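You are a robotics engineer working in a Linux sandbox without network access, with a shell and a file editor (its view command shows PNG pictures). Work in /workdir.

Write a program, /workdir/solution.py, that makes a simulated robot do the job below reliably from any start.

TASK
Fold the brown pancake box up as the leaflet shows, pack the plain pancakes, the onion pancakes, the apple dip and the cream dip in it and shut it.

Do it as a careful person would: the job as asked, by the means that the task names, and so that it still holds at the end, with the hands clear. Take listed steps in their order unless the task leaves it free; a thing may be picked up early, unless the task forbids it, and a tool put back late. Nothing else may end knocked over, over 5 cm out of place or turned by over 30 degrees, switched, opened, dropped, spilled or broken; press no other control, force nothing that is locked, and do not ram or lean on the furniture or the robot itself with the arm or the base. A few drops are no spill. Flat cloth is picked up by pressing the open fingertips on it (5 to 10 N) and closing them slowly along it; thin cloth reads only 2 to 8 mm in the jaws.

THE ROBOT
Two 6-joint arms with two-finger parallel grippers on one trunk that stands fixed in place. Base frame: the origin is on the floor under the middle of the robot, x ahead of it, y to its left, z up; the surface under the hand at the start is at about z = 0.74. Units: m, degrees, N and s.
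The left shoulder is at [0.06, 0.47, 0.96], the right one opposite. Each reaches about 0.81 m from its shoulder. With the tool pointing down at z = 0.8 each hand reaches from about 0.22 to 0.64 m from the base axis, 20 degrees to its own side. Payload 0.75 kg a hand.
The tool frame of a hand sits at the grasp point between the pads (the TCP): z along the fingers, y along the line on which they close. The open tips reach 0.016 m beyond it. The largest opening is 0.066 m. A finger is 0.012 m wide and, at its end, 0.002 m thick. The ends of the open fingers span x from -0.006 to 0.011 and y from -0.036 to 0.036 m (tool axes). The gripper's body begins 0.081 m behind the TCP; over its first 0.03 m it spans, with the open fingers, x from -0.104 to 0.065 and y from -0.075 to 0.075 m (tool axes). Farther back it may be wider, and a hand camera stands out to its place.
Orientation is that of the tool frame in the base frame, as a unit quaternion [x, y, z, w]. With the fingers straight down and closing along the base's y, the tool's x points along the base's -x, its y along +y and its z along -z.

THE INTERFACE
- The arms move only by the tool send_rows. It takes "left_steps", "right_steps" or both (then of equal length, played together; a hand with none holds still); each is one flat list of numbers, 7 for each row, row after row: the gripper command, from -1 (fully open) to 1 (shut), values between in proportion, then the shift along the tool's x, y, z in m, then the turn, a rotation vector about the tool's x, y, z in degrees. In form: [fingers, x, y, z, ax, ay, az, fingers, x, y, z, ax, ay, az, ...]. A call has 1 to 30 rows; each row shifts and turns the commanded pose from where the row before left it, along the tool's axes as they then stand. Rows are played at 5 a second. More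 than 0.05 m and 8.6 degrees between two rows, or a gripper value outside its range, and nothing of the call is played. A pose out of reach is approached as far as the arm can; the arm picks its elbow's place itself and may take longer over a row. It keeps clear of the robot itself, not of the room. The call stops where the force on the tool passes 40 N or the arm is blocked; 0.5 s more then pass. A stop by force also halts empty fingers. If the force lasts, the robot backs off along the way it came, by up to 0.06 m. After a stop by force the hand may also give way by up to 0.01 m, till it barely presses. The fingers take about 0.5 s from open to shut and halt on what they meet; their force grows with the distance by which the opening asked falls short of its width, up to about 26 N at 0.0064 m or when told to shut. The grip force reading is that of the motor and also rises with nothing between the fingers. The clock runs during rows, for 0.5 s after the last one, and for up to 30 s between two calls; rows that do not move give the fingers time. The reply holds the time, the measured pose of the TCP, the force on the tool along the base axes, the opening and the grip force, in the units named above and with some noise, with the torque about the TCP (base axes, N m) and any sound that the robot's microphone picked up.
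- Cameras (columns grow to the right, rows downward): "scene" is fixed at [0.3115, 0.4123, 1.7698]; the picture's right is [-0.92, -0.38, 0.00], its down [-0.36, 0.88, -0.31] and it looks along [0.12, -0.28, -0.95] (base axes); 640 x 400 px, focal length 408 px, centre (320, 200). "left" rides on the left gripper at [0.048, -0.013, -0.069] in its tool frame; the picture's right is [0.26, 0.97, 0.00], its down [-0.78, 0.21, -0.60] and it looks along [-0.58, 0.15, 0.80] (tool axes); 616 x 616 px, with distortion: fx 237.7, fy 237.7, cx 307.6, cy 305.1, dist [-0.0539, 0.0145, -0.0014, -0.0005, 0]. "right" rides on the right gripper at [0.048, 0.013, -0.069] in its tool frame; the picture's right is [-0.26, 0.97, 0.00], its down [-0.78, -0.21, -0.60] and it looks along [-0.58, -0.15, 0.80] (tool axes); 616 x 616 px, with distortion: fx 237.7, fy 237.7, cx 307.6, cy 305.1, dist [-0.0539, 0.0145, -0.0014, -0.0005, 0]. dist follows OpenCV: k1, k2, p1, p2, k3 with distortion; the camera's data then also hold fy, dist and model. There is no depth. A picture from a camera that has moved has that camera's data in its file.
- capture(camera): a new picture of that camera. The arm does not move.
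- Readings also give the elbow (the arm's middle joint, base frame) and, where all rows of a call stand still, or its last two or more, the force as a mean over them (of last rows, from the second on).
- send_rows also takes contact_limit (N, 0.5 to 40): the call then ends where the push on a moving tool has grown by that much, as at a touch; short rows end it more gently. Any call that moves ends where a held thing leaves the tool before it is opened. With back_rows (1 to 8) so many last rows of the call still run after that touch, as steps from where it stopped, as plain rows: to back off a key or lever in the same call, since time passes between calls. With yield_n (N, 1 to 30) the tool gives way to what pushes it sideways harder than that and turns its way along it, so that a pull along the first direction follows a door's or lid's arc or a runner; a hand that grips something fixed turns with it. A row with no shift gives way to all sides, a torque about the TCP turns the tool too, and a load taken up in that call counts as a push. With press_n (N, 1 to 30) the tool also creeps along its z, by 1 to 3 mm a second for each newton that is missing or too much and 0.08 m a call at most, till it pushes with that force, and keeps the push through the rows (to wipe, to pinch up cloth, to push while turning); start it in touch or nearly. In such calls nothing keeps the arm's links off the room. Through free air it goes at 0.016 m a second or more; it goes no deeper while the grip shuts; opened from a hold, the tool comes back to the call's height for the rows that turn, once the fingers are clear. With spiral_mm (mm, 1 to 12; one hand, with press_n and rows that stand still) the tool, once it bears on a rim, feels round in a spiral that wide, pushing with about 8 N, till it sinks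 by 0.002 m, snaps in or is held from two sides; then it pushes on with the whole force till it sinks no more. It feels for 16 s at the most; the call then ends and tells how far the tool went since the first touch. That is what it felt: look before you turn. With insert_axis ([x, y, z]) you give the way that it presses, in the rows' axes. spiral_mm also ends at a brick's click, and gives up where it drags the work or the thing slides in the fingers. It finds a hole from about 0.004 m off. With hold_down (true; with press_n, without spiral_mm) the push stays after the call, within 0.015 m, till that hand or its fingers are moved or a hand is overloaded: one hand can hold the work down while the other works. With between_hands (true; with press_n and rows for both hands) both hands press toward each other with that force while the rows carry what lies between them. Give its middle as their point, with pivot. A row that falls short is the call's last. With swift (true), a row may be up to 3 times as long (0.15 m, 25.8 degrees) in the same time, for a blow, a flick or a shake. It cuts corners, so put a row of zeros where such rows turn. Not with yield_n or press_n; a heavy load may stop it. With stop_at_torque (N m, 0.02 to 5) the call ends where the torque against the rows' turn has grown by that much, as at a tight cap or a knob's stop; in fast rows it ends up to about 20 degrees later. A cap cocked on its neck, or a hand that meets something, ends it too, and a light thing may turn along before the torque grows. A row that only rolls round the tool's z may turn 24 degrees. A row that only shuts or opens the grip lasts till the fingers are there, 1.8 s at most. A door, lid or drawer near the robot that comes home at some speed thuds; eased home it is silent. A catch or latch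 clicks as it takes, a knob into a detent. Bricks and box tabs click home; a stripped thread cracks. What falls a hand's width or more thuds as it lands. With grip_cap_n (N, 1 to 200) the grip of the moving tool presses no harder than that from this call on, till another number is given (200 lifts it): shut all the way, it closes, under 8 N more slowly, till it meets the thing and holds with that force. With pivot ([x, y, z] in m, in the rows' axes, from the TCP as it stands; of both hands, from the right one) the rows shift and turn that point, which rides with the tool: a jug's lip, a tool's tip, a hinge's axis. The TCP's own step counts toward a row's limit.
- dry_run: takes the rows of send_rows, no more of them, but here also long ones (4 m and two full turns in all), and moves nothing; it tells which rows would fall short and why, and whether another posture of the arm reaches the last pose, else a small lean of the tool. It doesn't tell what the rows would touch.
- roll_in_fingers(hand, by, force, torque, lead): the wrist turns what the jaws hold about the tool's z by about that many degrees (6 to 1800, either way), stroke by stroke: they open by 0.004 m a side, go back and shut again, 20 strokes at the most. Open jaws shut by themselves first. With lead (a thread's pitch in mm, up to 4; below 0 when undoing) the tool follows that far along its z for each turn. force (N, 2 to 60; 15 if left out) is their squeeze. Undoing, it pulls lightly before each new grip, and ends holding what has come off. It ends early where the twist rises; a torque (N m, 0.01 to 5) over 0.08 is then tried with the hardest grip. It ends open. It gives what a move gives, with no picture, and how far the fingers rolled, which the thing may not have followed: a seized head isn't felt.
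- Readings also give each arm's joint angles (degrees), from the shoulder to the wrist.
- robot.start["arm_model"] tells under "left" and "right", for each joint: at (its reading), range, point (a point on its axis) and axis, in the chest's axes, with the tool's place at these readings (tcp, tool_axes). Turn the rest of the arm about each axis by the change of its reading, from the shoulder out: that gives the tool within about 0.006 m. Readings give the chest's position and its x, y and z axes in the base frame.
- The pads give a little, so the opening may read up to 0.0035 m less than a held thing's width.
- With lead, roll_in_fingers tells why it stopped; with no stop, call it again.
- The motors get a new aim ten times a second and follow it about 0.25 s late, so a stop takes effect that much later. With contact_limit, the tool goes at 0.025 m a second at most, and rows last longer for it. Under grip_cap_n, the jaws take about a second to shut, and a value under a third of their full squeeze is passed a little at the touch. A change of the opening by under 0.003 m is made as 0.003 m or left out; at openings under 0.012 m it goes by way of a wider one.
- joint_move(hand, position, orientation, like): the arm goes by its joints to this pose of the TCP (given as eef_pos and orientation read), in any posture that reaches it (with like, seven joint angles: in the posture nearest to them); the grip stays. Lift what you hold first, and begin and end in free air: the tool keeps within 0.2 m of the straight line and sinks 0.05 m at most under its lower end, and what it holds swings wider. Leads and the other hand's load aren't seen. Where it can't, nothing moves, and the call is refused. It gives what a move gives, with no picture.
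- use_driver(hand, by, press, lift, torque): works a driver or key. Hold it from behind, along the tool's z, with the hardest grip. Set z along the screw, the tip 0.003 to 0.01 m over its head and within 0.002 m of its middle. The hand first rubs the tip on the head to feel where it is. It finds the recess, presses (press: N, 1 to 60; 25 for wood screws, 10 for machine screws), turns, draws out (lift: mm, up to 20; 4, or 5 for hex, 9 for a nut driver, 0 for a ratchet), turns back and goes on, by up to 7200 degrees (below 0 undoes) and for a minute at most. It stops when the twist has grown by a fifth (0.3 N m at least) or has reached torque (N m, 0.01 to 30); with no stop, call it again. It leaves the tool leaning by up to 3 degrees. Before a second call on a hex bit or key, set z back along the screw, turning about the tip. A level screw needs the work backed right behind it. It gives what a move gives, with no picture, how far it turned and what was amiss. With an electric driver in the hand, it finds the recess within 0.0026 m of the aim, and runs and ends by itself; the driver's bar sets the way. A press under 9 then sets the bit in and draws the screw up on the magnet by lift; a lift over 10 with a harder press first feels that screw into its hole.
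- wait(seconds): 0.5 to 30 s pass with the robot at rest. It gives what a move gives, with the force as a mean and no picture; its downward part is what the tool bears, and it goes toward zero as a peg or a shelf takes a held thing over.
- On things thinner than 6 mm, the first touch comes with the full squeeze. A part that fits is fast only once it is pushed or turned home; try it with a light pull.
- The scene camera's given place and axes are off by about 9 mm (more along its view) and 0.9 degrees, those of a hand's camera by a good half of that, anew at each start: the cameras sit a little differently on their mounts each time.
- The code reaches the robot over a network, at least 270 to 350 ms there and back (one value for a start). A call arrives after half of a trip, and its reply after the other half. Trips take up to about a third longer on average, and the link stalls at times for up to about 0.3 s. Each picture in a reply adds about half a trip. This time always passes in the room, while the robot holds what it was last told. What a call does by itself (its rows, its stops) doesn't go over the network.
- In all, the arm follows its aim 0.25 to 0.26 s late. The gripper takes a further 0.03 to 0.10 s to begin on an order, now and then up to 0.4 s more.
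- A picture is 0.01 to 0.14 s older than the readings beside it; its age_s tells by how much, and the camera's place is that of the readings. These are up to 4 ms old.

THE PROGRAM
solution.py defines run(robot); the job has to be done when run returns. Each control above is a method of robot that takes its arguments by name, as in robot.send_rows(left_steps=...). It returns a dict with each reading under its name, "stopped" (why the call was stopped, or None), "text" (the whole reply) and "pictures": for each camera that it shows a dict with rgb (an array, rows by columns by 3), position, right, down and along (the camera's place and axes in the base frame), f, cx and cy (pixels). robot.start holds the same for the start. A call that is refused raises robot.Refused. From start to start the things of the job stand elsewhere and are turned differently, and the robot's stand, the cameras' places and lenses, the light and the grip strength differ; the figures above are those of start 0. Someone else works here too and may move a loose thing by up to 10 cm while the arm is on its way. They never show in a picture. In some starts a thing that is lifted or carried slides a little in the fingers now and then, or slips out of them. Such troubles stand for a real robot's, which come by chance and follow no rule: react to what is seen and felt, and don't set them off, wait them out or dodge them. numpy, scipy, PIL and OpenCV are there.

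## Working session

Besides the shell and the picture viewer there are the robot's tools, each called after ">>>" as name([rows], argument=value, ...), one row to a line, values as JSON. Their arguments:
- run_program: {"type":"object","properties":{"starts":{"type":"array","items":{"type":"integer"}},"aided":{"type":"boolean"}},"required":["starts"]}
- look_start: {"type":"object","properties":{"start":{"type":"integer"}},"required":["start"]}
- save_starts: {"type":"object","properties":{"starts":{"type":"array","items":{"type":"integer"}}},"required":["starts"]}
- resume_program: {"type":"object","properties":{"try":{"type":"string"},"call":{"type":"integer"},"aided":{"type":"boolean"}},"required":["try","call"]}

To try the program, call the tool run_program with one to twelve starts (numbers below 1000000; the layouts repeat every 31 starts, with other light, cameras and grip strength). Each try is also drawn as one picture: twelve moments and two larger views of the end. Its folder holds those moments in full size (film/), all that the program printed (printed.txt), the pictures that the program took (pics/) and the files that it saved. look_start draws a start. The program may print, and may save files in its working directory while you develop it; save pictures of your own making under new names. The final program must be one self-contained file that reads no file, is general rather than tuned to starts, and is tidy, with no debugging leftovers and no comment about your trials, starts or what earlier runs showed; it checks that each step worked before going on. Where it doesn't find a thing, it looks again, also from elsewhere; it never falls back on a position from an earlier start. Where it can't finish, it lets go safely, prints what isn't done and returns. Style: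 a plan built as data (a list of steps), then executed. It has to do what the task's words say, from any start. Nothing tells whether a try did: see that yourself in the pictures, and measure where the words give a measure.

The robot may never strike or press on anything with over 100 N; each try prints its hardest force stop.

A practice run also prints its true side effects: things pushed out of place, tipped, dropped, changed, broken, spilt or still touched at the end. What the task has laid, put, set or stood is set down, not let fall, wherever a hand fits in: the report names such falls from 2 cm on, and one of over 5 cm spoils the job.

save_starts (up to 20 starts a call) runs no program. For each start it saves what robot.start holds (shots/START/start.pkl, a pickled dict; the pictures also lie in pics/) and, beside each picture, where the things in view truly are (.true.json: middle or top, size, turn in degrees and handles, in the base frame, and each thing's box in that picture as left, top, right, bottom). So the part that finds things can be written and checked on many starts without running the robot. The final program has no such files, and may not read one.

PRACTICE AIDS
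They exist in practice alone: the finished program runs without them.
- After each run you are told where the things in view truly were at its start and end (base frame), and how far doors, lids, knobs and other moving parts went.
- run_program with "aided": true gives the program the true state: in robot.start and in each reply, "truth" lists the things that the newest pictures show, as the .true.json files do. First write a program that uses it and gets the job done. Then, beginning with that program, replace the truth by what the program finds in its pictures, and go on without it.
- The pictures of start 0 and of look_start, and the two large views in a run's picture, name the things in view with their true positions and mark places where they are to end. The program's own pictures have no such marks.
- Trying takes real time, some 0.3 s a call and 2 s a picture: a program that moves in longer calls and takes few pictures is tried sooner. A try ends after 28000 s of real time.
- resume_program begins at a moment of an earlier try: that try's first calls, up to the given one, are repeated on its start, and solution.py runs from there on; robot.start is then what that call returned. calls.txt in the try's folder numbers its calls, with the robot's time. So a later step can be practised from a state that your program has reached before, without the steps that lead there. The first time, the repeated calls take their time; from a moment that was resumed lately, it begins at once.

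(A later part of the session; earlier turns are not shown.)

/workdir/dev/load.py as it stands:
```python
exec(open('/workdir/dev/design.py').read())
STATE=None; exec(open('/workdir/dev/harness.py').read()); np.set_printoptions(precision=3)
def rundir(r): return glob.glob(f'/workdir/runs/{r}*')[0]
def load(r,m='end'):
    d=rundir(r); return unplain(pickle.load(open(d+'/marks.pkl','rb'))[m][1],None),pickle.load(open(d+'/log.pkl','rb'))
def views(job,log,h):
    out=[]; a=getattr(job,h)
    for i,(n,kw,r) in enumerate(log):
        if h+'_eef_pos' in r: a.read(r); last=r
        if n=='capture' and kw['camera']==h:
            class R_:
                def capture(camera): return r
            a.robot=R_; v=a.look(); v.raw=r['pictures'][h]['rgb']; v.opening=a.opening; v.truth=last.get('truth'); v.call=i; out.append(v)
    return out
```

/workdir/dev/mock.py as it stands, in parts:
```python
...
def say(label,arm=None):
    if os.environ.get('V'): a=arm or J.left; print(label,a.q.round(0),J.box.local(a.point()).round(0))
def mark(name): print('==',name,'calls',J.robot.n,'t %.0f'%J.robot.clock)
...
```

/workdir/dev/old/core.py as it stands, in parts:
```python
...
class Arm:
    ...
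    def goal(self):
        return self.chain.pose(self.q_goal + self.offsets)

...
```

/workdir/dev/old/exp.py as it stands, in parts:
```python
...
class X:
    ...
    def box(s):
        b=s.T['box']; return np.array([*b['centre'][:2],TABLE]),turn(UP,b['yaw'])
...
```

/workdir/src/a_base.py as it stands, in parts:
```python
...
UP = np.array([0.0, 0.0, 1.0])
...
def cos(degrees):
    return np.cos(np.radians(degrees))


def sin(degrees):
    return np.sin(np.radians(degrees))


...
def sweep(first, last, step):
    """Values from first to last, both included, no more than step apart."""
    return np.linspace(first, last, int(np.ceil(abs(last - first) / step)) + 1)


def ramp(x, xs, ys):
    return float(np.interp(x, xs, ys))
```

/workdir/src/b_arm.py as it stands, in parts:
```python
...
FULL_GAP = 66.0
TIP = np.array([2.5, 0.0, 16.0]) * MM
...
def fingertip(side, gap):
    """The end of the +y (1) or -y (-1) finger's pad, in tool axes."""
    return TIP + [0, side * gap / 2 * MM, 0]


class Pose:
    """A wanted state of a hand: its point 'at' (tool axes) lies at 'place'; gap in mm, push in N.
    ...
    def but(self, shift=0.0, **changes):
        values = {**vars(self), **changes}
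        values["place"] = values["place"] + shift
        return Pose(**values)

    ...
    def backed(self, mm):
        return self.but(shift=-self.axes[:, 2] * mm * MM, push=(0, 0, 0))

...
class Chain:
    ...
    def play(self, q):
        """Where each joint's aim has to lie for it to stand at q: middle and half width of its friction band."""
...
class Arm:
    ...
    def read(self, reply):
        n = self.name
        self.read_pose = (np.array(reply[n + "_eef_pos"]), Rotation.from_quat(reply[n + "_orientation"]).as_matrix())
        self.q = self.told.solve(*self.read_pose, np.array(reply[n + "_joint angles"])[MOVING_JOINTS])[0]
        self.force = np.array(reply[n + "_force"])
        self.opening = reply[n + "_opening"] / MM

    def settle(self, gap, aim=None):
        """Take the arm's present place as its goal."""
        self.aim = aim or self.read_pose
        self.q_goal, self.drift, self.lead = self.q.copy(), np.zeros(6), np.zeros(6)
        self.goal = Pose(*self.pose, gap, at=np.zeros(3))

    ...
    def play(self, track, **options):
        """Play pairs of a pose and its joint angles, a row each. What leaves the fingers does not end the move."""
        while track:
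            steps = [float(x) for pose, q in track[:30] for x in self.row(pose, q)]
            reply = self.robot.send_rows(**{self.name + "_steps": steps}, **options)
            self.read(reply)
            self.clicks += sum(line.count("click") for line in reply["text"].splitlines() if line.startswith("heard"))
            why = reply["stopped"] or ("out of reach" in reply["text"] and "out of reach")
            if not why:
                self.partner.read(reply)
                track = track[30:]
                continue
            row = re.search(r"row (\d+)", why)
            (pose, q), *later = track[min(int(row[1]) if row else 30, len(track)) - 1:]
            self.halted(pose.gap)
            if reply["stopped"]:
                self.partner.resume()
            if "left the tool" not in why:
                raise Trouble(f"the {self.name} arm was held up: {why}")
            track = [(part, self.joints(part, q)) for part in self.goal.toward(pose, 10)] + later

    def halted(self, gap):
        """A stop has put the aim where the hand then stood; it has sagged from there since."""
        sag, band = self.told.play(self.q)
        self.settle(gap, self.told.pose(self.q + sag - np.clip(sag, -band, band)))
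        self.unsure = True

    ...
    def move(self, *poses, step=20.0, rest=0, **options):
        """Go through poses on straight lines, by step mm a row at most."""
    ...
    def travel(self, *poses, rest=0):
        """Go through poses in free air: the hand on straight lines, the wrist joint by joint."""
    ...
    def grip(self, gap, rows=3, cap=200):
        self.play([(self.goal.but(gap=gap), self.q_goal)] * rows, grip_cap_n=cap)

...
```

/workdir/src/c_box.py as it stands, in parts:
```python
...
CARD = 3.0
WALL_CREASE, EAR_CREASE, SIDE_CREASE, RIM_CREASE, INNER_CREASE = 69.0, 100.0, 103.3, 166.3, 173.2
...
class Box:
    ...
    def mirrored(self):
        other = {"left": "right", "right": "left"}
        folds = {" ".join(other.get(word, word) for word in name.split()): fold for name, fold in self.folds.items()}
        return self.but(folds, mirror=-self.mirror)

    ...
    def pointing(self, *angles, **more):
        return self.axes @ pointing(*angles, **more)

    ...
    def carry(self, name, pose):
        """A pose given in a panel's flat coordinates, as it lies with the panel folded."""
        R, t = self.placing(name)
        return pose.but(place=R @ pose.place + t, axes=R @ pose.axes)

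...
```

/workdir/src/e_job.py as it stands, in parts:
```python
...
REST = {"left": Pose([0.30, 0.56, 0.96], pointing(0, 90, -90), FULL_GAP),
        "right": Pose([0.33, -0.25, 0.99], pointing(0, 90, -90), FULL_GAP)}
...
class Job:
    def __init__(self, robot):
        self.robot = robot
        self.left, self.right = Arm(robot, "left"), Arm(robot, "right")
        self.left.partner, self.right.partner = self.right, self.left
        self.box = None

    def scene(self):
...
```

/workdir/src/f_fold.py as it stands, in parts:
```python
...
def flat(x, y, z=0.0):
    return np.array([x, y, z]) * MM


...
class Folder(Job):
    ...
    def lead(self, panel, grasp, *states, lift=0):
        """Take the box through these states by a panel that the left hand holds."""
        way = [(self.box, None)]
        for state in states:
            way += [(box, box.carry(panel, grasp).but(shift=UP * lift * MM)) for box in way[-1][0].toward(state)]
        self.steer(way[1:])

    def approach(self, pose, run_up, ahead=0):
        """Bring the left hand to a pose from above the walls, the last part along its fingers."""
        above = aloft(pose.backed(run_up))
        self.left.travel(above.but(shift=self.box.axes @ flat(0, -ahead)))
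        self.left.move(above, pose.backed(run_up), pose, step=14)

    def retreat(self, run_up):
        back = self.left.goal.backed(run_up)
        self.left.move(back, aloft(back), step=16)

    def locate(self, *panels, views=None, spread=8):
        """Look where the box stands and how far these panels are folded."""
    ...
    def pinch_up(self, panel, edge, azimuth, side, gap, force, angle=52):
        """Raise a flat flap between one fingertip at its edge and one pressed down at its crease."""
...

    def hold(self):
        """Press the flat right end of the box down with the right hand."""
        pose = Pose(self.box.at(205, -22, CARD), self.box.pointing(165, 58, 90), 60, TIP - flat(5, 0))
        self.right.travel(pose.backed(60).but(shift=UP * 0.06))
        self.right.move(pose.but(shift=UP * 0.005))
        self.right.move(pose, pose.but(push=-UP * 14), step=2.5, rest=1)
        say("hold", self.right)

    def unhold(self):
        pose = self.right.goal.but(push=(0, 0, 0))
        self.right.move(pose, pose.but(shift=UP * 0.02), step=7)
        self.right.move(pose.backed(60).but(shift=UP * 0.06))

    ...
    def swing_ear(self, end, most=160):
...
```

View /workdir/start0/pics/000_scene.png

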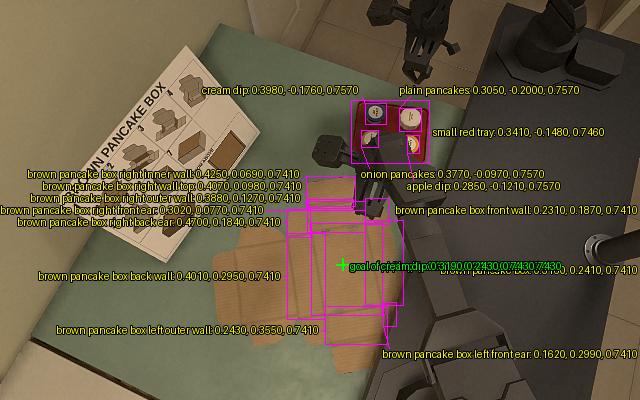

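```bash
cd /workdir; ls runs/041_start13 runs/041_start13/pics runs/041_start13/film; cat runs/041_start13/printed.txt; cat runs/040_start13/printed.txt; cat dev/stubs.py; cat ex/f.py ex/g.py
```

```text
runs/041_start13:
calls.txt
film
film.png
log.pkl
marks.pkl
pics
printed.txt
solution.py

runs/041_start13/film:
00_442s.png
01_442s.png
02_466s.png
03_466s.png
04_466s.png
05_466s.png
06_492s.png
07_492s.png
08_492s.png
09_492s.png
10_501s.png
11_501s.png

runs/041_start13/pics:
223_left.json
223_left.png
225_left.json
225_left.png
#173 above l(-95,-10,75) e(1.7,4.8,5.2) F(0,1,4) op44.0 | d(4,10,-0) bw~85 fw~85 lwt=76 liw=103 low=90 lfe=90 lbe=90
#174 press 5 l(-96,-12,69) e(1.0,2.6,2.3) F(0,-2,3) op44.0 | d(4,10,-0) bw~85 fw~85 lwt=76 liw=103 low=90 lfe=90 lbe=90
#175 press 10 l(-97,-15,66) e(0.3,0.1,-1.1) F(-1,-0,3) op44.1 | d(4,10,-0) bw~85 fw~85 lwt=76 liw=103 low=90 lfe=90 lbe=90
#176 NOTE heard: click, click
#176 press 15 l(-97,-15,65) e(0.4,0.2,-1.6) F(0,-1,8) op44.0 | d(4,10,-0) bw~87 fw~87 lwt=80 liw=99 low=90 lfe=90 lbe=90
#177 press 20 l(-97,-15,65) e(0.1,0.1,-1.7) F(0,1,11) op44.2 | d(4,10,-0) bw~88 fw~88 lwt=80 liw=99 low=90 lfe=90 lbe=90
#178 press 25 l(-97,-15,65) e(0.1,-0.0,-2.1) F(0,-3,16) op44.4 | d(4,10,-0) bw~88 fw~88 lwt=83 liw=96 low=90 lfe=90 lbe=90
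#179 press 30 l(-97,-15,64) e(0.3,-0.2,-2.7) F(-1,-4,18) op44.5 | d(4,10,-0) bw~88 fw~88 lwt=88 liw=91 low=90 lfe=90 lbe=90
#180 off l(-95,-13,119) e(1.6,2.3,4.2) F(1,1,-6) op44.0 | d(4,8,1) bw~88 fw~88 lwt=88 liw=91 low=90 lfe=90 lbe=90
#181 look l(-95,-13,119) e(1.6,2.3,4.2) F(1,1,-6) op44.0 | d(4,8,1) bw~88 fw~88 lwt=88 liw=91 low=90 lfe=90 lbe=90
== end #183 t=500 d(4,8,1) bw~88 rbe=-10 fw=88 lwt=88
#151 in l(-66,-19,85) e(0.5,1.3,-2.7) F(-3,7,-7) op63.1 | d(5,10,1) bw~84 fw~84 lwt=45 liw=32 lfe=90 low=84 lbe=88
#152 roll (-57, 75, 58) l(-57,-20,72) e(0.4,-0.4,-3.3) F(-2,1,-6) op57.5 | d(5,9,1) bw~84 lwt=53 liw=34 lfe=90 low=90 lbe=90 fw=84
#153 roll (-53, 60, 74) l(-52,-21,57) e(0.8,-0.6,-3.0) F(-1,1,-7) op54.6 | d(5,9,1) bw~84 lwt=63 liw=41 lfe=90 low=90 lbe=90 fw=84
#154 roll (-57, 43, 90) l(-56,-20,41) e(0.6,0.0,-1.8) F(-4,-6,4) op48.2 | d(5,9,1) bw~84 liw=51 lwt=72 lfe=90 low=90 lbe=90 fw=84
#155 roll (-66, 31, 101) l(-63,-20,30) e(2.7,0.2,-1.5) F(-3,-6,4) op45.2 | d(5,9,1) bw~84 liw=58 lwt=81 lfe=90 low=90 lbe=90 fw=84
#156 STOP stopped in row 3 (left hand): the held thing left the tool; the commanded pose is now the measured one
#157 roll (-76, 25, 108) l(-74,-19,27) e(2.2,1.1,1.7) F(4,5,-8) op39.9 | d(5,10,1) tilt1 bw~85 liw=65 lfe=90 lwt=87 low=89 lbe=90 fw=85
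== rolled #157 t=458 d(5,10,1) tilt1 bw~85 liw=65 lfe=90 lwt=87 low=89 lbe=90 fw=85
#158 close (-83, 27.3, 108) l(-80,-18,31) e(2.8,2.1,3.8) F(6,7,-6) op32.1 | d(5,10,1) tilt1 bw~85 liw=68 lfe=90 lwt=91 low=89 lbe=90 fw=85
#159 STOP stopped in row 3 (left hand): the held thing left the tool; the commanded pose is now the measured one
#160 close (-89, 29.2, 108) l(-87,-18,33) e(2.0,2.0,4.0) F(-4,-6,2) op25.8 | d(4,10,1) tilt1 bw~85 lwt=86 liw=79 lfe=90 low=89 lbe=90 fw=85
#161 close (-95, 31.2, 108) l(-92,-16,35) e(3.3,3.5,3.8) F(4,7,-5) op22.5 | d(2,11,-0) tilt1 bw~85 lwt=79 liw=88 lfe=91 low=90 lbe=91 fw=85
#162 squeezed l(-92,-16,35) e(2.8,4.1,4.2) F(4,7,-4) op22.1 | d(2,12,-0) tilt1 bw~85 lwt=78 liw=89 lfe=91 low=90 lbe=91 fw=85
== squeezed #162 t=466 d(2,12,-0) tilt1 bw~85 lwt=78 liw=89 lfe=91 low=90 lbe=91 fw=85
#163 down 0 l(-93,-17,33) e(1.9,2.6,3.6) F(-2,-3,8) op22.3 | d(1,11,-0) bw~85 lwt=78 liw=89 lfe=91 low=90 lbe=91 fw=85
#164 down 1 l(-93,-17,32) e(1.8,2.8,5.3) F(1,1,18) op22.3 | d(1,11,-0) bw~85 lwt=78 liw=89 lfe=91 low=90 lbe=91 fw=85
#165 down 2 l(-93,-17,31) e(1.8,3.0,5.4) F(-2,-7,22) op23.0 | d(1,11,-0) bw~85 lwt=78 liw=90 lfe=91 low=90 lbe=91 fw=85
== down #166 t=471 d(1,11,-0) bw~85 lwt=78 liw=90 lfe=91 low=90 lbe=91 fw=85
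#167 hard l(-95,-17,28) e(0.1,2.5,3.2) F(-1,-2,20) op15.3 | d(4,9,-0) bw~85 liw=106 lfe=90 lwt=74 low=90 lbe=90 fw=85
#168 down l(-95,-17,28) e(-0.0,2.7,5.8) F(-3,-8,28) op15.3 | d(4,9,-0) bw~85 liw=106 lfe=90 low=90 lwt=75 lbe=90 fw=85
#169 open l(-94,-15,29) e(1.1,5.3,6.7) F(-3,-2,-3) op26.0 | d(4,10,-0) bw~85 liw=103 lwt=76 low=90 lfe=90 lbe=90 fw=85
#170 open l(-94,-14,29) e(1.1,6.0,7.1) F(-1,-1,-2) op40.0 | d(4,10,-0) bw~85 liw=103 lwt=76 low=90 lfe=90 lbe=90 fw=85
#171 off l(-76,-29,118) e(1.0,1.4,2.6) F(1,1,-7) op40.0 | d(4,10,-0) bw~85 fw~85 lwt=76 lfe=90 liw=103 low=90 rbe=-10
== end #171 t=480 d(4,10,-0) bw~85 fw~85 lwt=76 lfe=90 liw=103 low=90 rbe=-10
Folder.locate=lambda *a,**k: None
Job.find_box=lambda s: None
def fork(j,bx,bz,dip,gap,y=-28):
    return Pose(j.box.at(bx,y,bz),j.box.pointing(0,dip,180),gap,fingertip(-1,gap))
def arc(c,r,a): return (c[0]-r*cos(a),c[1]+r*sin(a))
def main(j):
    j.box=j.box.shifted(2,5); j.box.folds.update({'back wall':74,'front wall':79,'left front ear':98,'left back ear':98,'left inner':21})
    L=j.left; O=(-103.3,1.5)
    j.approach(fork(j,-245,10,42,0),30)
    L.move(fork(j,-222,11,42,0),step=6); say('under')
    for a,r,gap in [(15,114,0),(30,107,0),(50,105,30),(75,105,55),(104,105,60)]:
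        a0=np.degrees(np.arctan2(j.box.local(L.goal.place)[2]-O[1],O[0]-j.box.local(L.goal.place)[0])); r0=np.hypot(*(j.box.local(L.goal.place)[[0,2]]-O)); g0=L.goal.gap
        L.move(*[fork(j,*arc(O,ramp(b,[a0,a],[r0,r]),b),42,ramp(b,[a0,a],[g0,gap])) for b in sweep(a0,a,4)[1:]]); say(f'raise {a}')
    mark('raised')
    for p in [(-60,92,48,60),(-54,69,65,56),(-54,57,72,54),(-57,45,78,49),(-63,35,85,42),(-72,28,90,33),(-84,25,90,21)]:
        L.move(fork(j,*p),step=4,rest=1); say(f'roll {p}'); 
        if p[1] in (69,45,28): L.look()
    mark('rolled')
    L.move(fork(j,-95,25,90,10),step=3,rest=2); say('closed')
    L.grip(0); say('squeezed'); L.look(); mark('squeezed')
    L.grip(30); say('open'); j.retreat(60); say('off'); j.scene(); say('scene')
def fork(j,bx,bz,dip,gap,y=-20,lean=10):
    return Pose(j.box.at(bx,y,bz),j.box.pointing(0,dip,180,lean),gap,fingertip(-1,gap))
def arc(c,r,a): return (c[0]-r*cos(a),c[1]+r*sin(a))
def main(j):
    L=j.left; O=(-103.3,1.5)
    j.approach(fork(j,-245,10,42,0),30)
    L.move(fork(j,-224,13,42,0),step=6)
    L.move(*[fork(j,*arc(O,ramp(a,[6,15,30],[121,114,106]),a),ramp(a,[50,102],[42,22]),0) for a in sweep(6,102,4)]); say('raised')
    for bx,bz,dip in [(-69,93,18),(-64,83,16),(-63,77,16)]:
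        L.move(fork(j,bx,bz,dip,0),step=4,rest=1); say(f'over {bx} {bz}')
    mark('over')
    for bx,bz,f in [(-62,75,8),(-61,74,14),(-60,73,20),(-58,72,24),(-56,71,24)]:
        L.move(fork(j,bx,bz,16,0).but(push=-UP*f),step=3,rest=1); say(f'iron {bx} {bz} {f}')
    L.look()
    L.move(fork(j,-59,76,16,0),fork(j,-75,90,16,0),fork(j,-120,100,20,0),step=5); say('off')
    L.move(fork(j,-150,115,28,66),step=10); say('open'); mark('ironed')
    for ax,az,dip,gap in [(-145,38,30,66),(-125,42,35,66),(-112,45,45,62),(-105.5,45,55,55),(-105.5,40,68,47),(-105.5,36,78,41),(-105.5,33,85,34),(-105.5,30,90,26),(-105.5,28,90,18),(-105.5,26,90,10)]:
        L.move(fork(j,ax+gap*sin(dip),az+gap*cos(dip),dip,gap),step=5,rest=1); say(f'roll {ax} {az} {gap}')
    L.grip(0); say('squeezed'); L.look(); mark('squeezed')
    L.grip(30); say('open'); j.retreat(60); say('off')
```

View /workdir/runs/041_start13/film.png

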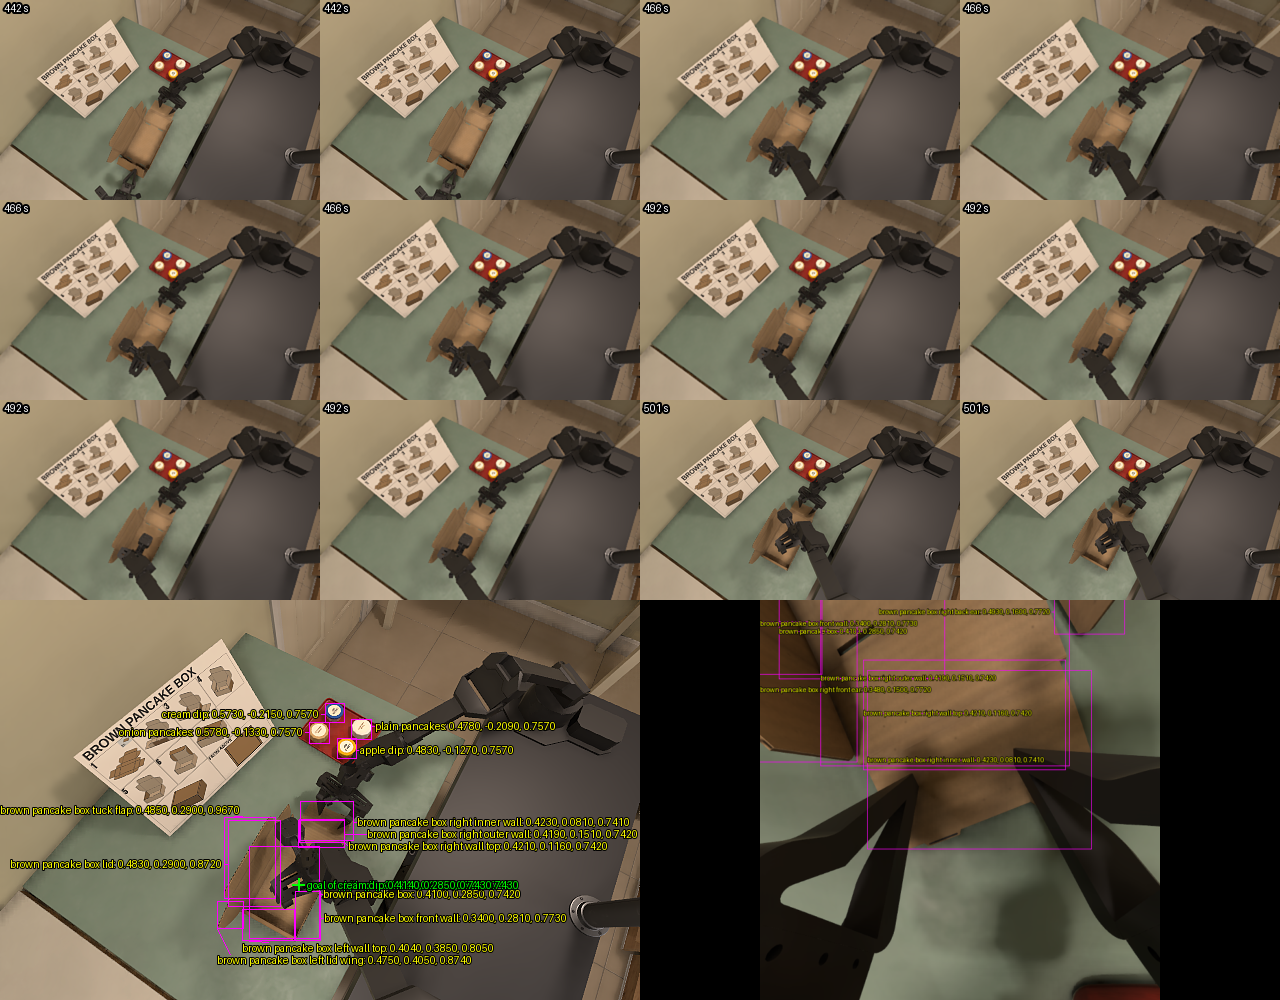

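```bash
cd /workdir; cat runs/039_start13/printed.txt | cut -c1-170; echo; sed -n '/^def main/,$p' runs/032_start13/solution.py; sed -n '/^def main/,$p' runs/035_start13/solution.py; head -30 runs/038_start13/printed.txt | cut -c1-170
```

```text
#110 behind l(-139,102,12) e(2.7,-0.3,-2.1) F(-2,1,4) op0.0 | d(6,8,0) bw~85 fw~85 lbe=-3 liw=21 rbe=-10
#113 swung l(-54,47,18) e(1.3,-2.0,-2.4) F(-3,-7,4) op0.0 | d(6,8,0) lbe=156 bw=78 rbe=-10 fw=85
#114 eased l(-117,22,22) e(0.8,-2.2,-0.9) F(1,-7,4) op0.0 | d(6,8,0) bw~78 fw~85 lbe=86 liw=21 rbe=-10
#117 behind l(-140,-102,15) e(1.0,-1.3,-0.6) F(-1,1,4) op0.0 | d(6,8,0) bw~78 liw=21 rbe=-10 fw=85
#120 swung l(-55,-48,18) e(-0.0,-0.5,-0.9) F(-0,8,-7) op0.0 | d(6,10,-1) bw~78 lfe=162 fw=79 lbe=86 rbe=-10
#121 eased l(-117,-25,17) e(1.7,-1.5,-3.2) F(-0,9,-7) op0.0 | d(6,10,-1) bw~78 fw~79 lfe=90 lbe=86 liw=21 rbe=-10
== swung #122 t=374 d(6,10,-1) bw~78 fw~79 lfe=90 rbe=-10 lbe=86 liw=21
#124 behind l(-132,121,133) e(2.6,-1.8,-1.5) F(-3,14,-6) op0.0 | d(6,10,-1) bw~78 fw~79 rbe=-10 lbe=86
#125 bent l(-133,71,142) e(2.1,-1.1,-2.8) F(-3,13,-6) op0.0 | d(6,10,-1) bw~92 fw~79 llw=2 rbe=-10 lbe=86 l=2 liw=21
#127 eased l(-133,117,134) e(2.2,-1.9,-2.1) F(3,-11,2) op0.0 | d(6,10,-1) bw~85 fw~79 rbe=-10 lbe=86
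locate [-1.66  2.13 -1.6   0.91 -3.34 -4.31] [0.25 0.3  0.1  1.04 0.66 5.39] 152 {'front wall': 88, 'back wall': 83, 'left inner': 25}
#133 behind l(59,-98,60) e(4.1,-0.3,-0.4) F(1,-0,4) op44.0 | d(8,11,1) fw=79 rbe=-10 lfe=90 bw=85
#134 bent l(58,-69,48) e(2.7,-0.7,-2.4) F(0,-1,1) op44.2 | d(8,11,1) fw=84 rbe=-10 bw=85 lfe=90
#136 eased l(57,-86,58) e(2.4,1.5,-2.3) F(7,8,-5) op44.0 | d(8,11,1) fw=85 rbe=-10 bw=85 lfe=90
== ears #137 t=412 d(8,11,1) fw=85 rbe=-10 lfe=90 bw=85
#141 raised l(-97,-19,105) e(-0.7,0.9,-2.6) F(-3,2,4) op0.0 | d(9,11,1) tilt7 bw~85 fw~85 riw=3 lwt=2 liw=22 rwt=3 low=86 lfe=90 row=2 lbe=89
#142 over -80 100 l(-88,-18,97) e(-7.7,1.8,-2.8) F(-10,-4,7) op0.0 | d(9,12,1) tilt6 bw~84 fw~84 lwt=12 liw=23 rwt=3 low=93 lfe=134 row=2 lbe=134
#143 over -69 93 l(-72,-18,91) e(-3.3,1.9,-1.6) F(-2,-5,6) op0.0 | d(8,13,1) bw~84 fw~84 liw=41 lwt=12 lfe=109 low=92 lbe=109
#144 over -64 83 l(-67,-18,83) e(-2.9,2.1,-0.5) F(-1,-5,8) op0.0 | d(8,13,1) bw~84 liw=52 lwt=18 lfe=106 low=92 lbe=106 fw=84
#145 over -63 77 l(-64,-17,77) e(-0.9,2.6,-0.3) F(-5,-3,7) op0.0 | d(8,13,1) bw~84 liw=60 lwt=21 lfe=106 low=92 lbe=105 fw=84
== over #145 t=433 d(8,13,1) bw~84 liw=60 lwt=21 lfe=106 low=92 lbe=105 fw=84
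#146 iron -62 75 8 l(-62,-17,75) e(0.3,2.9,-0.2) F(-1,-3,20) op0.0 | d(8,13,1) bw~84 liw=39 lwt=42 lfe=106 low=92 lbe=105 fw=84
#147 iron -61 74 14 l(-60,-17,73) e(0.5,2.8,-0.7) F(-1,0,21) op0.0 | d(8,13,1) bw~84 liw=30 lwt=57 lfe=105 low=92 lbe=104 fw=84
#148 iron -60 72 20 l(-60,-17,71) e(0.4,2.8,-1.3) F(-3,0,26) op0.0 | d(8,13,1) bw~84 liw=21 lwt=79 lfe=101 low=91 lbe=101 fw=84
#149 off l(-118,-21,96) e(1.5,-1.1,-4.1) F(0,-1,-8) op0.0 | d(8,13,1) bw~84 fw~84 liw=29 lwt=41 lfe=90 low=52 lbe=86
#150 open l(-148,-20,112) e(2.1,-0.3,-3.0) F(0,-1,-8) op65.9 | d(8,13,1) bw~84 fw~84 liw=29 lwt=40 low=48 lfe=90 lbe=86 rbe=-10
== ironed #150 t=444 d(8,13,1) bw~84 fw~84 liw=29 lwt=40 low=48 lfe=90 lbe=86 rbe=-10
#151 roll -145 38 66 l(-111,-21,93) e(0.9,-1.4,-1.7) F(-2,2,4) op65.9 | d(8,13,1) bw~84 fw~84 lwt=47 liw=32 low=52 lfe=90 lbe=86 rbe=-10
#152 roll -125 42 66 l(-85,-21,92) e(2.0,-1.0,-3.7) F(-4,6,-8) op65.9 | d(8,13,1) bw~84 fw~84 lwt=49 liw=33 lfe=90 low=66 lbe=86
#153 roll -112 45 62 l(-68,-20,86) e(0.4,-0.2,-2.6) F(-3,7,-9) op62.4 | d(8,12,1) bw~84 fw~84 lwt=48 liw=33 lfe=90 low=78 lbe=88
#154 roll -105.5 45 55 l(-59,-20,74) e(1.6,0.1,-2.3) F(-1,8,-6) op54.7 | d(8,12,1) bw~84 lwt=52 liw=34 lfe=90 low=88 lbe=89 fw=84
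#155 roll -105.5 40 47 l(-59,-21,55) e(3.1,-0.6,-2.4) F(-1,-0,-4) op46.1 | d(8,12,1) bw~84 lwt=68 liw=43 lfe=90 low=90 lbe=90 fw=84
#156 roll -105.5 36 41 l(-62,-20,44) e(3.4,-0.4,-0.8) F(-4,-7,5) op40.3 | d(8,12,1) bw~84 lwt=77 lfe=90 liw=50 low=90 lbe=90 fw=84
#157 roll -105.5 33 34 l(-69,-20,35) e(2.7,-0.2,-1.0) F(-3,-5,5) op32.5 | d(8,12,1) bw~85 lfe=90 lwt=87 liw=56 low=90 lbe=90 fw=85
#158 STOP stopped in row 3 (left hand): the held thing left the tool; the commanded pose is now the measured one
#159 roll -105.5 30 26 l(-77,-18,33) e(2.4,1.8,3.4) F(3,5,-9) op24.6 | d(8,13,1) tilt1 bw~85 lfe=90 liw=63 low=89 lwt=93 lbe=90 fw=85
#160 roll -105.5 28 18 l(-84,-16,32) e(4.0,3.6,4.2) F(3,3,2) op20.2 | d(7,15,1) tilt1 bw~85 lfe=90 liw=67 low=89 lwt=95 lbe=90 fw=86
#161 roll -105.5 26 10 l(-91,-16,31) e(4.5,3.7,4.8) F(2,0,5) op19.3 | d(4,15,-0) bw~85 lfe=90 liw=69 low=89 lwt=94 lbe=90 fw=86
#162 squeezed l(-91,-16,31) e(4.4,3.6,4.6) F(1,-0,5) op19.2 | d(4,15,-0) bw~85 lfe=90 liw=70 low=89 lwt=93 lbe=90 fw=86
== squeezed #163 t=464 d(4,15,-0) bw~85 lfe=90 liw=70 low=89 lwt=93 lbe=90 fw=86
#164 open l(-92,-16,31) e(3.3,4.0,4.7) F(1,2,5) op30.4 | d(2,15,-0) bw~85 lfe=89 liw=63 lwt=91 low=89 lbe=89 fw=86
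#165 off l(-94,-28,119) e(1.7,2.3,3.8) F(1,2,-7) op30.9 | d(-1,7,1) bw~85 fw~85 liw=38 lwt=54 lfe=89 low=51 rbe=-10
== end #165 t=469 d(-1,7,1) bw~85 fw~85 liw=38 lwt=54 lfe=89 low=51 rbe=-10

def main(j):
    j.raise_back_wall(); look(j,'back wall','left back ear'); mark('back')
    j.pinch_up('front wall',(55,-WALL_EDGE),90,1,65,10,46); j.locate('front wall')
    j.crease_front_wall(); look(j,'front wall','back wall'); mark('front')
    j.pinch_up('left inner',(-237.7,-32),0,-1,65,9); look(j,'front wall','back wall','left inner'); mark('inner')
    j.swing_ear('back'); j.swing_ear('front'); look(j,'front wall','back wall','left inner','left front ear','left back ear'); mark('ears')
    j.bend_hook(); look(j,'left inner'); mark('hook')
def main(j):
    j.push_wall('back wall',68,146,22); look(j,'back wall'); mark('back')
    j.swing_ear('back'); j.swing_ear('front'); mark('swung')
    j.push_wall('back wall',72,93); look(j,'front wall','back wall','left inner'); j.push_wall('front wall',72,93)
    mark('ears'); side(j)
#141 raised l(-87,-18,104) e(-5.7,2.1,-1.0) F(-6,-2,5) op0.0 | d(8,10,-0) tilt6 riw=2 lwt=8 liw=27 rwt=3 low=92 lfe=108 row=2 lbe=104
#142 over -69 93 l(-72,-17,92) e(-2.7,2.7,-0.9) F(-2,-5,6) op0.0 | d(7,10,-0) liw=41 lwt=12 lfe=106 low=92 lbe=102
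#143 over -64 83 l(-67,-18,83) e(-2.8,1.6,0.4) F(-1,-3,8) op0.0 | d(7,10,-0) liw=54 lwt=15 lfe=105 low=92 lbe=101 fw=82
#144 over -63 77 l(-65,-18,77) e(-2.4,1.6,0.0) F(-1,-4,7) op0.0 | d(7,10,-0) liw=65 lwt=16 lfe=102 low=92 lbe=100 fw=82
== over #144 t=430 d(7,10,-0) liw=65 lwt=16 lfe=102 low=92 lbe=100 fw=82
#145 iron -62 75 8 l(-64,-18,76) e(-2.0,1.9,1.3) F(-2,-6,17) op0.0 | d(7,10,-0) liw=54 lwt=26 lfe=107 low=92 lbe=103 fw=82
#146 iron -61 74 14 l(-62,-18,74) e(-0.6,2.3,-0.2) F(-2,-3,24) op0.0 | d(7,10,-0) liw=37 lwt=51 lfe=107 low=92 lbe=102 fw=82
#147 iron -60 73 20 l(-61,-18,72) e(-0.6,2.0,-0.7) F(1,-2,28) op0.0 | d(7,10,-0) liw=27 lwt=65 lfe=105 low=92 lbe=102 fw=82
#148 iron -58 72 24 l(-60,-18,72) e(-2.4,2.2,-0.2) F(-0,-3,34) op0.0 | d(7,10,-0) liw=22 lwt=68 lfe=106 low=92 lbe=102 fw=82
#149 iron -56 71 24 l(-60,-18,72) e(-4.2,2.3,0.5) F(-4,-2,34) op0.0 | d(7,10,-0) liw=20 lwt=69 lfe=106 low=92 lbe=103 fw=82
#151 off l(-120,-21,97) e(-0.2,-0.7,-3.5) F(1,-0,-7) op0.0 | d(7,10,-0) liw=32 lwt=38 lfe=82 low=52 lbe=81
#152 open l(-149,-20,113) e(0.9,0.0,-2.2) F(0,1,-6) op65.9 | d(7,10,-0) liw=32 lwt=38 low=47 lfe=82 lbe=79 rbe=-10
== ironed #152 t=444 d(7,10,-0) liw=32 lwt=38 low=47 lfe=82 lbe=79 rbe=-10
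#153 roll -145 38 66 l(-112,-22,93) e(0.4,-1.6,-2.2) F(-2,2,4) op65.9 | d(7,10,-0) lwt=44 liw=37 low=51 lfe=82 lbe=80 rbe=-10
#154 roll -125 42 66 l(-86,-20,94) e(0.8,-0.4,-2.3) F(-2,6,-7) op65.9 | d(7,10,-0) liw=38 lwt=45 lfe=84 low=65 lbe=83 rbe=-10
#155 roll -112 45 62 l(-68,-20,86) e(0.0,-0.3,-2.5) F(-3,6,-8) op62.6 | d(7,10,-0) lwt=43 liw=36 lfe=88 low=80 lbe=87 rbe=-10
#156 roll -105.5 45 55 l(-61,-21,75) e(-0.4,-0.7,-1.8) F(-3,7,-5) op54.6 | d(7,10,-0) lwt=47 liw=39 lfe=89 low=88 lbe=90 fw=81
#157 roll -105.5 40 47 l(-60,-20,57) e(1.9,-0.4,-0.6) F(-0,-2,-4) op46.8 | d(7,10,-0) lwt=53 liw=56 lfe=94 low=91 lbe=96 fw=81
#158 roll -105.5 36 41 l(-63,-20,45) e(2.3,0.4,0.8) F(-2,-6,7) op40.5 | d(7,10,-0) lwt=48 liw=78 lfe=93 low=91 lbe=94 fw=81
#159 STOP stopped in row 3 (left hand): the held thing left the tool; the commanded pose is now the measured one
TROUBLE the left arm was held up: stopped in row 3 (left hand): the held thing left the tool; the commanded pose is now the measured one
== end #159 t=459 d(7,10,-0) liw=94 lwt=46 lfe=90 low=89 lbe=90 fw=81
```

```bash
cd /workdir; cat runs/032_start13/printed.txt | cut -c1-170 | head -60; head -14 runs/035_start13/printed.txt | cut -c1-170
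```

```text
#37 pinched l(-164,91,-1) e(0.8,-2.8,-1.3) F(-1,-0,14) op59.6 | d(6,5,-0) 
#38 raised l(-141,92,50) e(0.2,-2.1,-2.1) F(-6,-5,12) op59.6 | d(6,5,-1) lbe=51
#39 eased l(-158,92,28) e(0.7,-2.1,-1.4) F(6,7,2) op59.6 | d(6,5,-1) lbe=26
#41 off l(-151,92,105) e(0.2,-2.2,-2.8) F(0,2,-6) op65.7 | d(6,5,-1) lbe=22
locate [ 0.14  0.07 -0.67 -0.83] [0.27 0.51 0.09 7.89] 98 {'left back ear': 26}
#44 around l(-126,105,24) e(0.4,-1.3,-1.7) F(0,14,-9) op36.5 | d(15,-3,2) lbe=20
locate [ -6.03 -16.25   2.47   0.  ] [0.6  1.12 0.26 8.  ] 63 {'left back ear': 41}
#46 gripped [-142.92  118.51    1.5 ] l(-134,119,27) e(3.3,-0.6,1.7) F(4,12,-6) op2.2 | d(3,3,-1) lbe=39
#50 turned l(-133,117,30) e(-1.2,-1.2,-0.3) F(1,-8,4) op2.1 | d(6,6,0) tilt1 lbe=41
#51 10 40 l(-134,111,40) e(-0.6,-1.7,-1.0) F(-2,12,-7) op2.1 | d(7,5,0) tilt2 lbe=40 bw=7 fw=2
#52 25 27 l(-139,105,43) e(-0.4,-0.7,-1.2) F(-2,10,-7) op2.7 | d(8,5,1) tilt3 lbe=26 bw=17 fw=3
#53 45 7 l(-141,100,43) e(1.5,0.1,-0.8) F(1,-2,5) op3.4 | d(8,1,0) tilt4 lbe=5 bw=32 fw=4
#54 62 0 l(-141,92,48) e(1.7,-0.7,-1.4) F(-2,9,-6) op3.4 | d(7,-3,-1) tilt3 lbe=-3 bw=51 fw=3
#58 hold r(204,-24,2) e(-1.2,-1.7,-0.7) F(4,-4,16) op60.2 | d(6,-2,-2) tilt1 
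== upright #58 t=146 d(6,-2,-2) tilt1 
#60 bent l(-141,34,41) e(0.0,-0.1,0.2) F(-2,7,-8) op3.4 | d(6,-1,-3) lbe=-14 rbe=-5
#62 eased l(-141,74,50) e(1.8,-2.8,-1.4) F(3,-9,5) op2.1 | d(6,-1,-3) lbe=5 row=-2
#64 released l(-189,-20,114) e(-0.4,-1.1,-0.5) F(-3,8,-5) op30.1 | d(6,-1,-3) lbe=3
locate [-6.86 -1.36 -2.29 -0.89 -0.07] [0.21 0.2  0.08 0.67 0.98] 149 {'back wall': 77, 'left back ear': 4}
== back #67 t=183 d(5,6,-1) 
#71 pinched l(55,-134,-1) e(0.2,-2.9,-1.1) F(-1,-1,19) op65.5 | d(5,3,-1) bw=78
#72 raised l(55,-117,46) e(-0.3,-3.5,1.1) F(-7,-9,25) op59.6 | d(5,4,-1) fw=47 bw=78
#73 eased l(55,-131,25) e(-0.3,-4.6,0.6) F(3,2,10) op59.6 | d(5,4,-1) fw=24 bw=78
#75 off l(55,-120,102) e(-0.1,-0.6,-1.6) F(0,0,-7) op65.9 | d(5,4,-1) fw=21 bw=78
locate [-1.47  0.51  0.17 -1.1 ] [0.23 0.46 0.11 1.36] 79 {'front wall': 22}
#80 bent l(59,-30,31) e(4.0,-2.1,2.7) F(-8,-10,17) op44.4 | d(7,13,-2) fw=139 rfe=-3 bw=78 lfe=-3
locate [ 7.   -0.68 -1.75 -1.85  0.04] [0.18 0.23 0.07 0.5  0.43] 216 {'front wall': 83, 'back wall': 77}
== front #85 t=242 d(5,6,-0) fw=85
#89 pinched l(-240,-34,-2) e(-2.1,-2.1,-2.3) F(-2,-2,18) op65.7 | d(2,6,-0) lbe=3
#90 raised l(-218,-34,50) e(-3.9,-2.2,-1.3) F(-6,-5,16) op60.9 | d(2,5,-0) liw=48 lwt=4 lbe=3
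#91 eased l(-236,-34,28) e(-4.5,-2.4,-1.4) F(-2,3,10) op60.8 | d(2,5,-0) liw=26 lbe=3
#93 off l(-222,-34,104) e(1.5,-1.5,-3.4) F(-1,1,-8) op65.9 | d(2,5,-0) liw=21 lbe=3
locate [-1.87  2.74  0.05  3.53 -1.09  3.09] [0.2  0.22 0.08 0.5  0.45 5.1 ] 194 {'front wall': 87, 'back wall': 76, 'left inner': 30}
== inner #95 t=273 d(5,7,-0) fw=85
#98 behind l(-137,102,8) e(3.8,-0.8,-1.1) F(0,-0,4) op0.0 | d(5,7,-0) lbe=3 liw=21
#100 swung l(-53,52,20) e(0.4,-1.5,-1.7) F(-2,-8,4) op0.0 | d(5,7,-0) lbe=161 bw=74
#102 eased l(-118,26,26) e(0.2,-1.8,-2.5) F(2,-6,4) op0.0 | d(5,7,-0) lbe=98 liw=21
#105 behind l(-146,-93,15) e(0.5,-1.2,-1.4) F(-1,1,4) op0.0 | d(5,7,-0) liw=21 lbe=98
#107 swung l(-53,-50,16) e(1.1,-0.1,-2.2) F(0,8,-7) op0.0 | d(5,9,-1) lfe=164 fw=79 lbe=98
#109 eased l(-116,-25,17) e(2.0,-2.2,-3.3) F(-1,9,-7) op0.0 | d(5,9,-1) lfe=99 lbe=98 liw=21
locate [-2.64  1.99 -1.57 -0.05 -9.72 -1.81  0.07  0.74] [0.25 0.33 0.1  0.89 1.11 5.14 7.85 7.99] 144 {'front wall': 87, 'back wall': 66, 'left inner': 28, 'left front e
== ears #113 t=361 d(7,11,0) lfe=99 fw=79 lbe=98
#117 hook 60 l(-198,-1,40) e(0.5,-0.7,-2.7) F(-4,9,-7) op40.2 | d(7,11,0) tilt2 liw=31 lwt=5 row=2 low=7 lfe=99 lbe=98
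#118 hook 120 l(-154,0,43) e(-3.8,0.3,-1.1) F(-3,6,-0) op2.9 | d(7,11,0) tilt1 lwt=10 liw=21 low=36 lfe=99 lbe=98
#119 hook 150 l(-158,4,28) e(-26.1,3.9,0.4) F(-17,-3,14) op3.4 | d(10,13,0) lwt=20 liw=22 low=26 lfe=99 lbe=98
#120 hook 165 l(-159,6,15) e(-32.4,5.8,-0.9) F(-19,-2,11) op3.4 | d(12,16,0) lwt=35 liw=23 low=13 lfe=99 lbe=98
#121 hook 175 l(-159,6,6) e(-34.0,6.0,-1.6) F(-20,-4,9) op3.1 | d(13,16,0) lwt=46 liw=19 low=5 lfe=99 lbe=98
#122 hook 60 l(-197,-2,43) e(1.5,-2.0,0.2) F(2,-6,3) op40.9 | d(13,14,1) liw=18 lwt=20 low=16 lfe=99 lbe=98
locate [ 1.1  -6.74  1.34 -3.7 ] [0.27 0.36 0.16 0.97] 141 {'left inner': 84}
== hook #126 t=408 d(7,13,0) lfe=99 liw=18 fw=79 lwt=20
== end #126 t=408 d(7,13,0) lfe=99 liw=18 fw=79 lwt=20
#98 behind l(-131,132,127) e(3.8,-0.1,-3.1) F(-6,15,-6) op0.0 | d(5,7,-0) lbe=3
#101 bent l(-78,27,32) e(-0.5,-0.1,-3.6) F(1,5,20) op0.0 | d(5,8,-0) lbe=-23 bw=147 rbe=-22
#103 eased l(-133,117,135) e(1.8,-1.3,-1.4) F(3,-11,3) op0.0 | d(5,3,1) rbe=-10 lbe=-3
locate [-5.22  0.93  0.64 -2.83] [0.26 0.3  0.11 0.61] 133 {'back wall': 83}
== back #107 t=318 d(6,8,0) rbe=-10 fw=85
#110 behind l(-139,102,11) e(2.4,-0.3,-2.3) F(-0,2,3) op0.0 | d(6,8,0) lbe=-3 liw=21 rbe=-10
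#113 swung l(-60,38,19) e(1.2,-1.3,-2.5) F(-2,-7,4) op0.0 | d(6,8,0) lbe=144 bw=80 fw=85 rbe=-10
#114 eased l(-122,23,22) e(0.5,-2.8,-1.1) F(2,-6,4) op0.0 | d(6,8,0) lbe=79 liw=21
#117 behind l(-140,-102,15) e(1.1,-0.9,-0.7) F(-1,0,4) op0.0 | d(6,8,0) liw=21 rbe=-10 fw=85
#120 swung l(-61,-39,18) e(-0.1,-0.8,-1.6) F(-1,6,-3) op0.0 | d(6,10,-1) lfe=149 fw=82 lbe=79 rbe=-10
#121 eased l(-122,-27,18) e(0.3,-2.5,-1.7) F(-0,7,-8) op0.0 | d(6,10,-1) lfe=82 lbe=79 liw=21 rbe=-10
== swung #122 t=373 d(6,10,-1) lfe=82 rbe=-10 liw=21 lbe=79
#124 behind l(-133,121,133) e(2.2,-2.2,-0.9) F(-4,13,-6) op0.0 | d(6,10,-1) rbe=-10 lbe=79
#125 bent l(-134,71,143) e(1.3,-0.6,-2.3) F(-3,12,-6) op0.0 | d(6,10,-1) llw=2 rbe=-10 lbe=79 liw=21
```

```bash
cd /workdir; python3 - <<'E'
import re
p='src/b_arm.py'; s=open(p).read()
s=s.replace("""        sag, band = self.told.play(self.q)
        self.settle(gap, self.told.pose(self.q + sag - np.clip(sag, -band, band)))
""","""        self.settle(gap, self.told.pose(self.q + self.told.play(self.q)[0]))
""")
open(p,'w').write(s)

p='src/e_job.py'; s=open(p).read()
s=s.replace("        self.box = None\n","        self.box = None\n",1)
open(p,'w').write(s)

p='src/f_fold.py'; s=open(p).read()
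a=s.index("    def hold(self):"); b=s.index("    def unhold(self):")
s=s[:a]+'''    def hold(self):
        """Press the right end of the box down with the right hand: on its wall, or on the flap while that lies flat."""
        if self.box.folds["right outer"] > 45:
            pose = Pose(self.box.at(86, 0, 63), self.box.pointing(185, 35, 90), 0, TIP - flat(5, 0))
        else:
            pose = Pose(self.box.at(205, -22, CARD), self.box.pointing(165, 58, 90), 60, TIP - flat(5, 0))
        self.right.travel(pose.backed(60).but(shift=UP * 0.06))
        self.right.move(pose.but(shift=UP * 0.008))
        self.right.move(pose, pose.but(push=-UP * 16), step=2.5, rest=1)
        say("hold", self.right)

'''+s[b:]
s+='''
    def fork(self, x, z, dip, gap=0):
        """The fingers one over the other across the left end of the box, with the upper one's tip at x, z."""
        mirror = self.box.mirror
        return Pose(self.box.at(x, -20, z), self.box.pointing(0, dip, 90 + 90 * mirror, 10), gap, fingertip(-mirror, gap))

    def raise_side(self):
        """Raise the outer wall, lay the inner wall over it and press the crease between them."""
        arm, fork = self.left, self.fork
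        self.approach(fork(-245, 10, 42), 30)
        arm.move(fork(-224, 13, 42), step=6)
        arc = [(angle, ramp(angle, [6, 15, 30], [121, 114, 106])) for angle in sweep(6, 94, 4)]
        arm.move(*[fork(-SIDE_CREASE - r * cos(a), CARD / 2 + r * sin(a), ramp(a, [50, 94], [42, 34])) for a, r in arc])
        say("raised")
        arm.move(fork(-83, 100, 28), fork(-69, 93, 20), fork(-64, 83, 16), fork(-63, 77, 16), step=3, rest=1)
        say("over")
        arm.move(*[fork(x, z, 16).but(push=-UP * force) for x, z, force in [(-62, 75, 8), (-61, 74, 14), (-60, 72, 20)]],
                 step=1, rest=2)
        say("ironed")
        arm.move(fork(-59, 76, 16), fork(-75, 90, 16), fork(-120, 100, 20), step=5)
        say("off")

    def straddle(self, x, z, dip):
        """The fork opened so far that its lower finger lies on the outer wall."""
        gap = (x + 105.3) / sin(dip) if dip < 90 else (x + 105.3) * sin(dip) + (z - 65) * cos(dip)
        return self.fork(x, z, dip, min(gap, FULL_GAP))

    def roll_side(self):
        """Roll the inner wall down into the box with one finger while the other holds the outer wall up."""
        arm, fork = self.left, self.fork
        arm.move(fork(-150, 115, 28, FULL_GAP), step=10)
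        mark("ironed")
        arm.move(fork(-112, 95, 30, FULL_GAP), fork(-87, 96, 35, FULL_GAP), fork(-66, 88, 45, 63), step=6)
        arm.move(*[self.straddle(*p) for p in [(-57, 75, 58), (-53, 60, 74), (-57, 43, 90), (-66, 29, 101)]], step=4)
        say("rolled")
        arm.move(self.straddle(-77, 19, 108), step=4)
        say("low")
        arm.move(self.straddle(-95, 25, 108), step=3)
        say("closed")
        arm.grip(0)
        say("squeezed")
        arm.grip(40)
        self.retreat(60)
        say("off")

    def press_side(self):
        """Press the wall's rim down so that the tabs click into the floor."""
        arm = self.left
        pose = Pose(self.box.at(-98, -15, 64), self.box.pointing(0, 90, -90), 44)
        arm.travel(pose.backed(50))
        arm.move(pose.backed(6), step=10)
        arm.move(pose, pose.but(push=-UP * 30), step=2, rest=2)
        say("pressed")
        arm.move(pose, pose.backed(50), step=10)
        self.box = self.box.but({"front wall": 88, "back wall": 88, "left front ear": 90, "left back ear": 90,
                                 "left outer": 90, "left rim": 90, "left inner": 90})

    def carry_box(self, x, y, angle=0):
        """Take the box by its left wall and put it down elsewhere, turned clockwise by an angle."""
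        arm = self.left
        grasp = Pose(flat(-100, -20, 36), pointing(0, 90, 90 + 90 * self.box.mirror, 10), 0)
        around = self.box.carry("floor", grasp.but(gap=34))
        arm.travel(around.backed(60))
        arm.move(around, step=12)
        arm.grip(0)
        say("gripped")
        arm.move(arm.goal.but(shift=UP * 0.006))
        self.lead("floor", grasp, self.box.but(x=x, y=y, yaw=self.box.yaw - angle), lift=6)
        say("carried")
        arm.move(self.box.carry("floor", grasp), step=3, rest=1)
        arm.grip(30)
        arm.move(arm.goal.backed(60), step=12)
        say("down")
'''
open(p,'w').write(s)
E
cat > ex/k.py <<'E'
def look(j,*p):
    vs=[]
    for at,ang in [((-150,-10,140),(0,65,90)),((-190,-120*j.box.mirror+ (0 if j.box.mirror>0 else -130),120),(35*(j.box.mirror>0),48,90))]:
        j.left.travel(Pose(j.box.at(*at),j.box.pointing(*ang),66),rest=1); vs.append(j.left.look())
    j.locate(*p,views=vs); say('looked')
def main(j):
    j.box=j.box.but({"front wall": 88, "back wall": 88, "left front ear": 90, "left back ear": 90,"left outer": 90, "left rim": 90, "left inner": 90,'right back ear':-10})
    j.right.aim=j.right.read_pose
    j.unhold(); j.right.travel(REST['right'])
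    look(j,'right back ear','right front ear')
    j.carry_box(0.42,0.205,180+j.box.yaw+82); j.box=j.box.mirrored(); j.box.yaw+=360
    look(j,'left back ear','left front ear'); mark('turned')
    j.hold(); 
    j.pinch_up('left inner',(-237.7,-32),0,1,65,9); look(j,'left back ear','left front ear','left inner'); mark('inner')
    j.swing_ear('back'); j.swing_ear('front'); mark('swung')
    j.raise_side(); j.roll_side(); j.press_side(); mark('side2')
E
sed -i 's/        self.halted(pose.gap)/        self.halted(pose.gap)/' src/b_arm.py; python3 dev/mock.py ex/k.py 041_start13 end 2>&1 | cut -c1-230
```

```text
  ! l look:4 tuck:0(d405@5/20)
== turned calls 23 t 50
  ! r hold:140 right wing:5(rail@4/5)
  ! r hold:141 right wing:5(rail@3/9)
  ! l pinch_up:83 left front ear:6(finger@12/13)
  ! l pinch_up:85 left front ear:6(finger@0/7)
  ! l pinch_up:87 left front ear:6(finger@0/3)
  ! l pinch_up:88 left front ear:6(finger@0/8)
== inner calls 38 t 83
  ! l swing_ear:197/stroke:152 left wing:0(cam@32/38) left back ear:5(finger@37/38) lid:0(rail@37/38)
  ! l swing_ear:198 lid:0(rail@0/3) left back ear:5(finger@0/3) left wing:0(cam@0/3)
  ! l swing_ear:200/stroke:152 lid:0(rail@0/23) left back ear:5(finger@0/23) left wing:0(cam@0/23)
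  ! l swing_ear:197/stroke:152 left front ear:3(finger@37/38) left back ear:2(finger@32/38) front wall:5(finger@37/38)
  ! l swing_ear:198 front wall:5(finger@0/3) left front ear:3(finger@0/3)
  ! l swing_ear:200/stroke:152 front wall:5(finger@0/23) left front ear:3(finger@0/23) left back ear:2(finger@7/23)
== swung calls 52 t 131
  ! l raise_side:220 left front ear:4(finger@7/10)
  ! l raise_side:223 left front ear:5(finger@0/19)
== ironed calls 60 t 157
  ! l roll_side:243 left front ear:6(finger@0/3)
== side2 calls 71 t 185
== end calls 71 t 185
```

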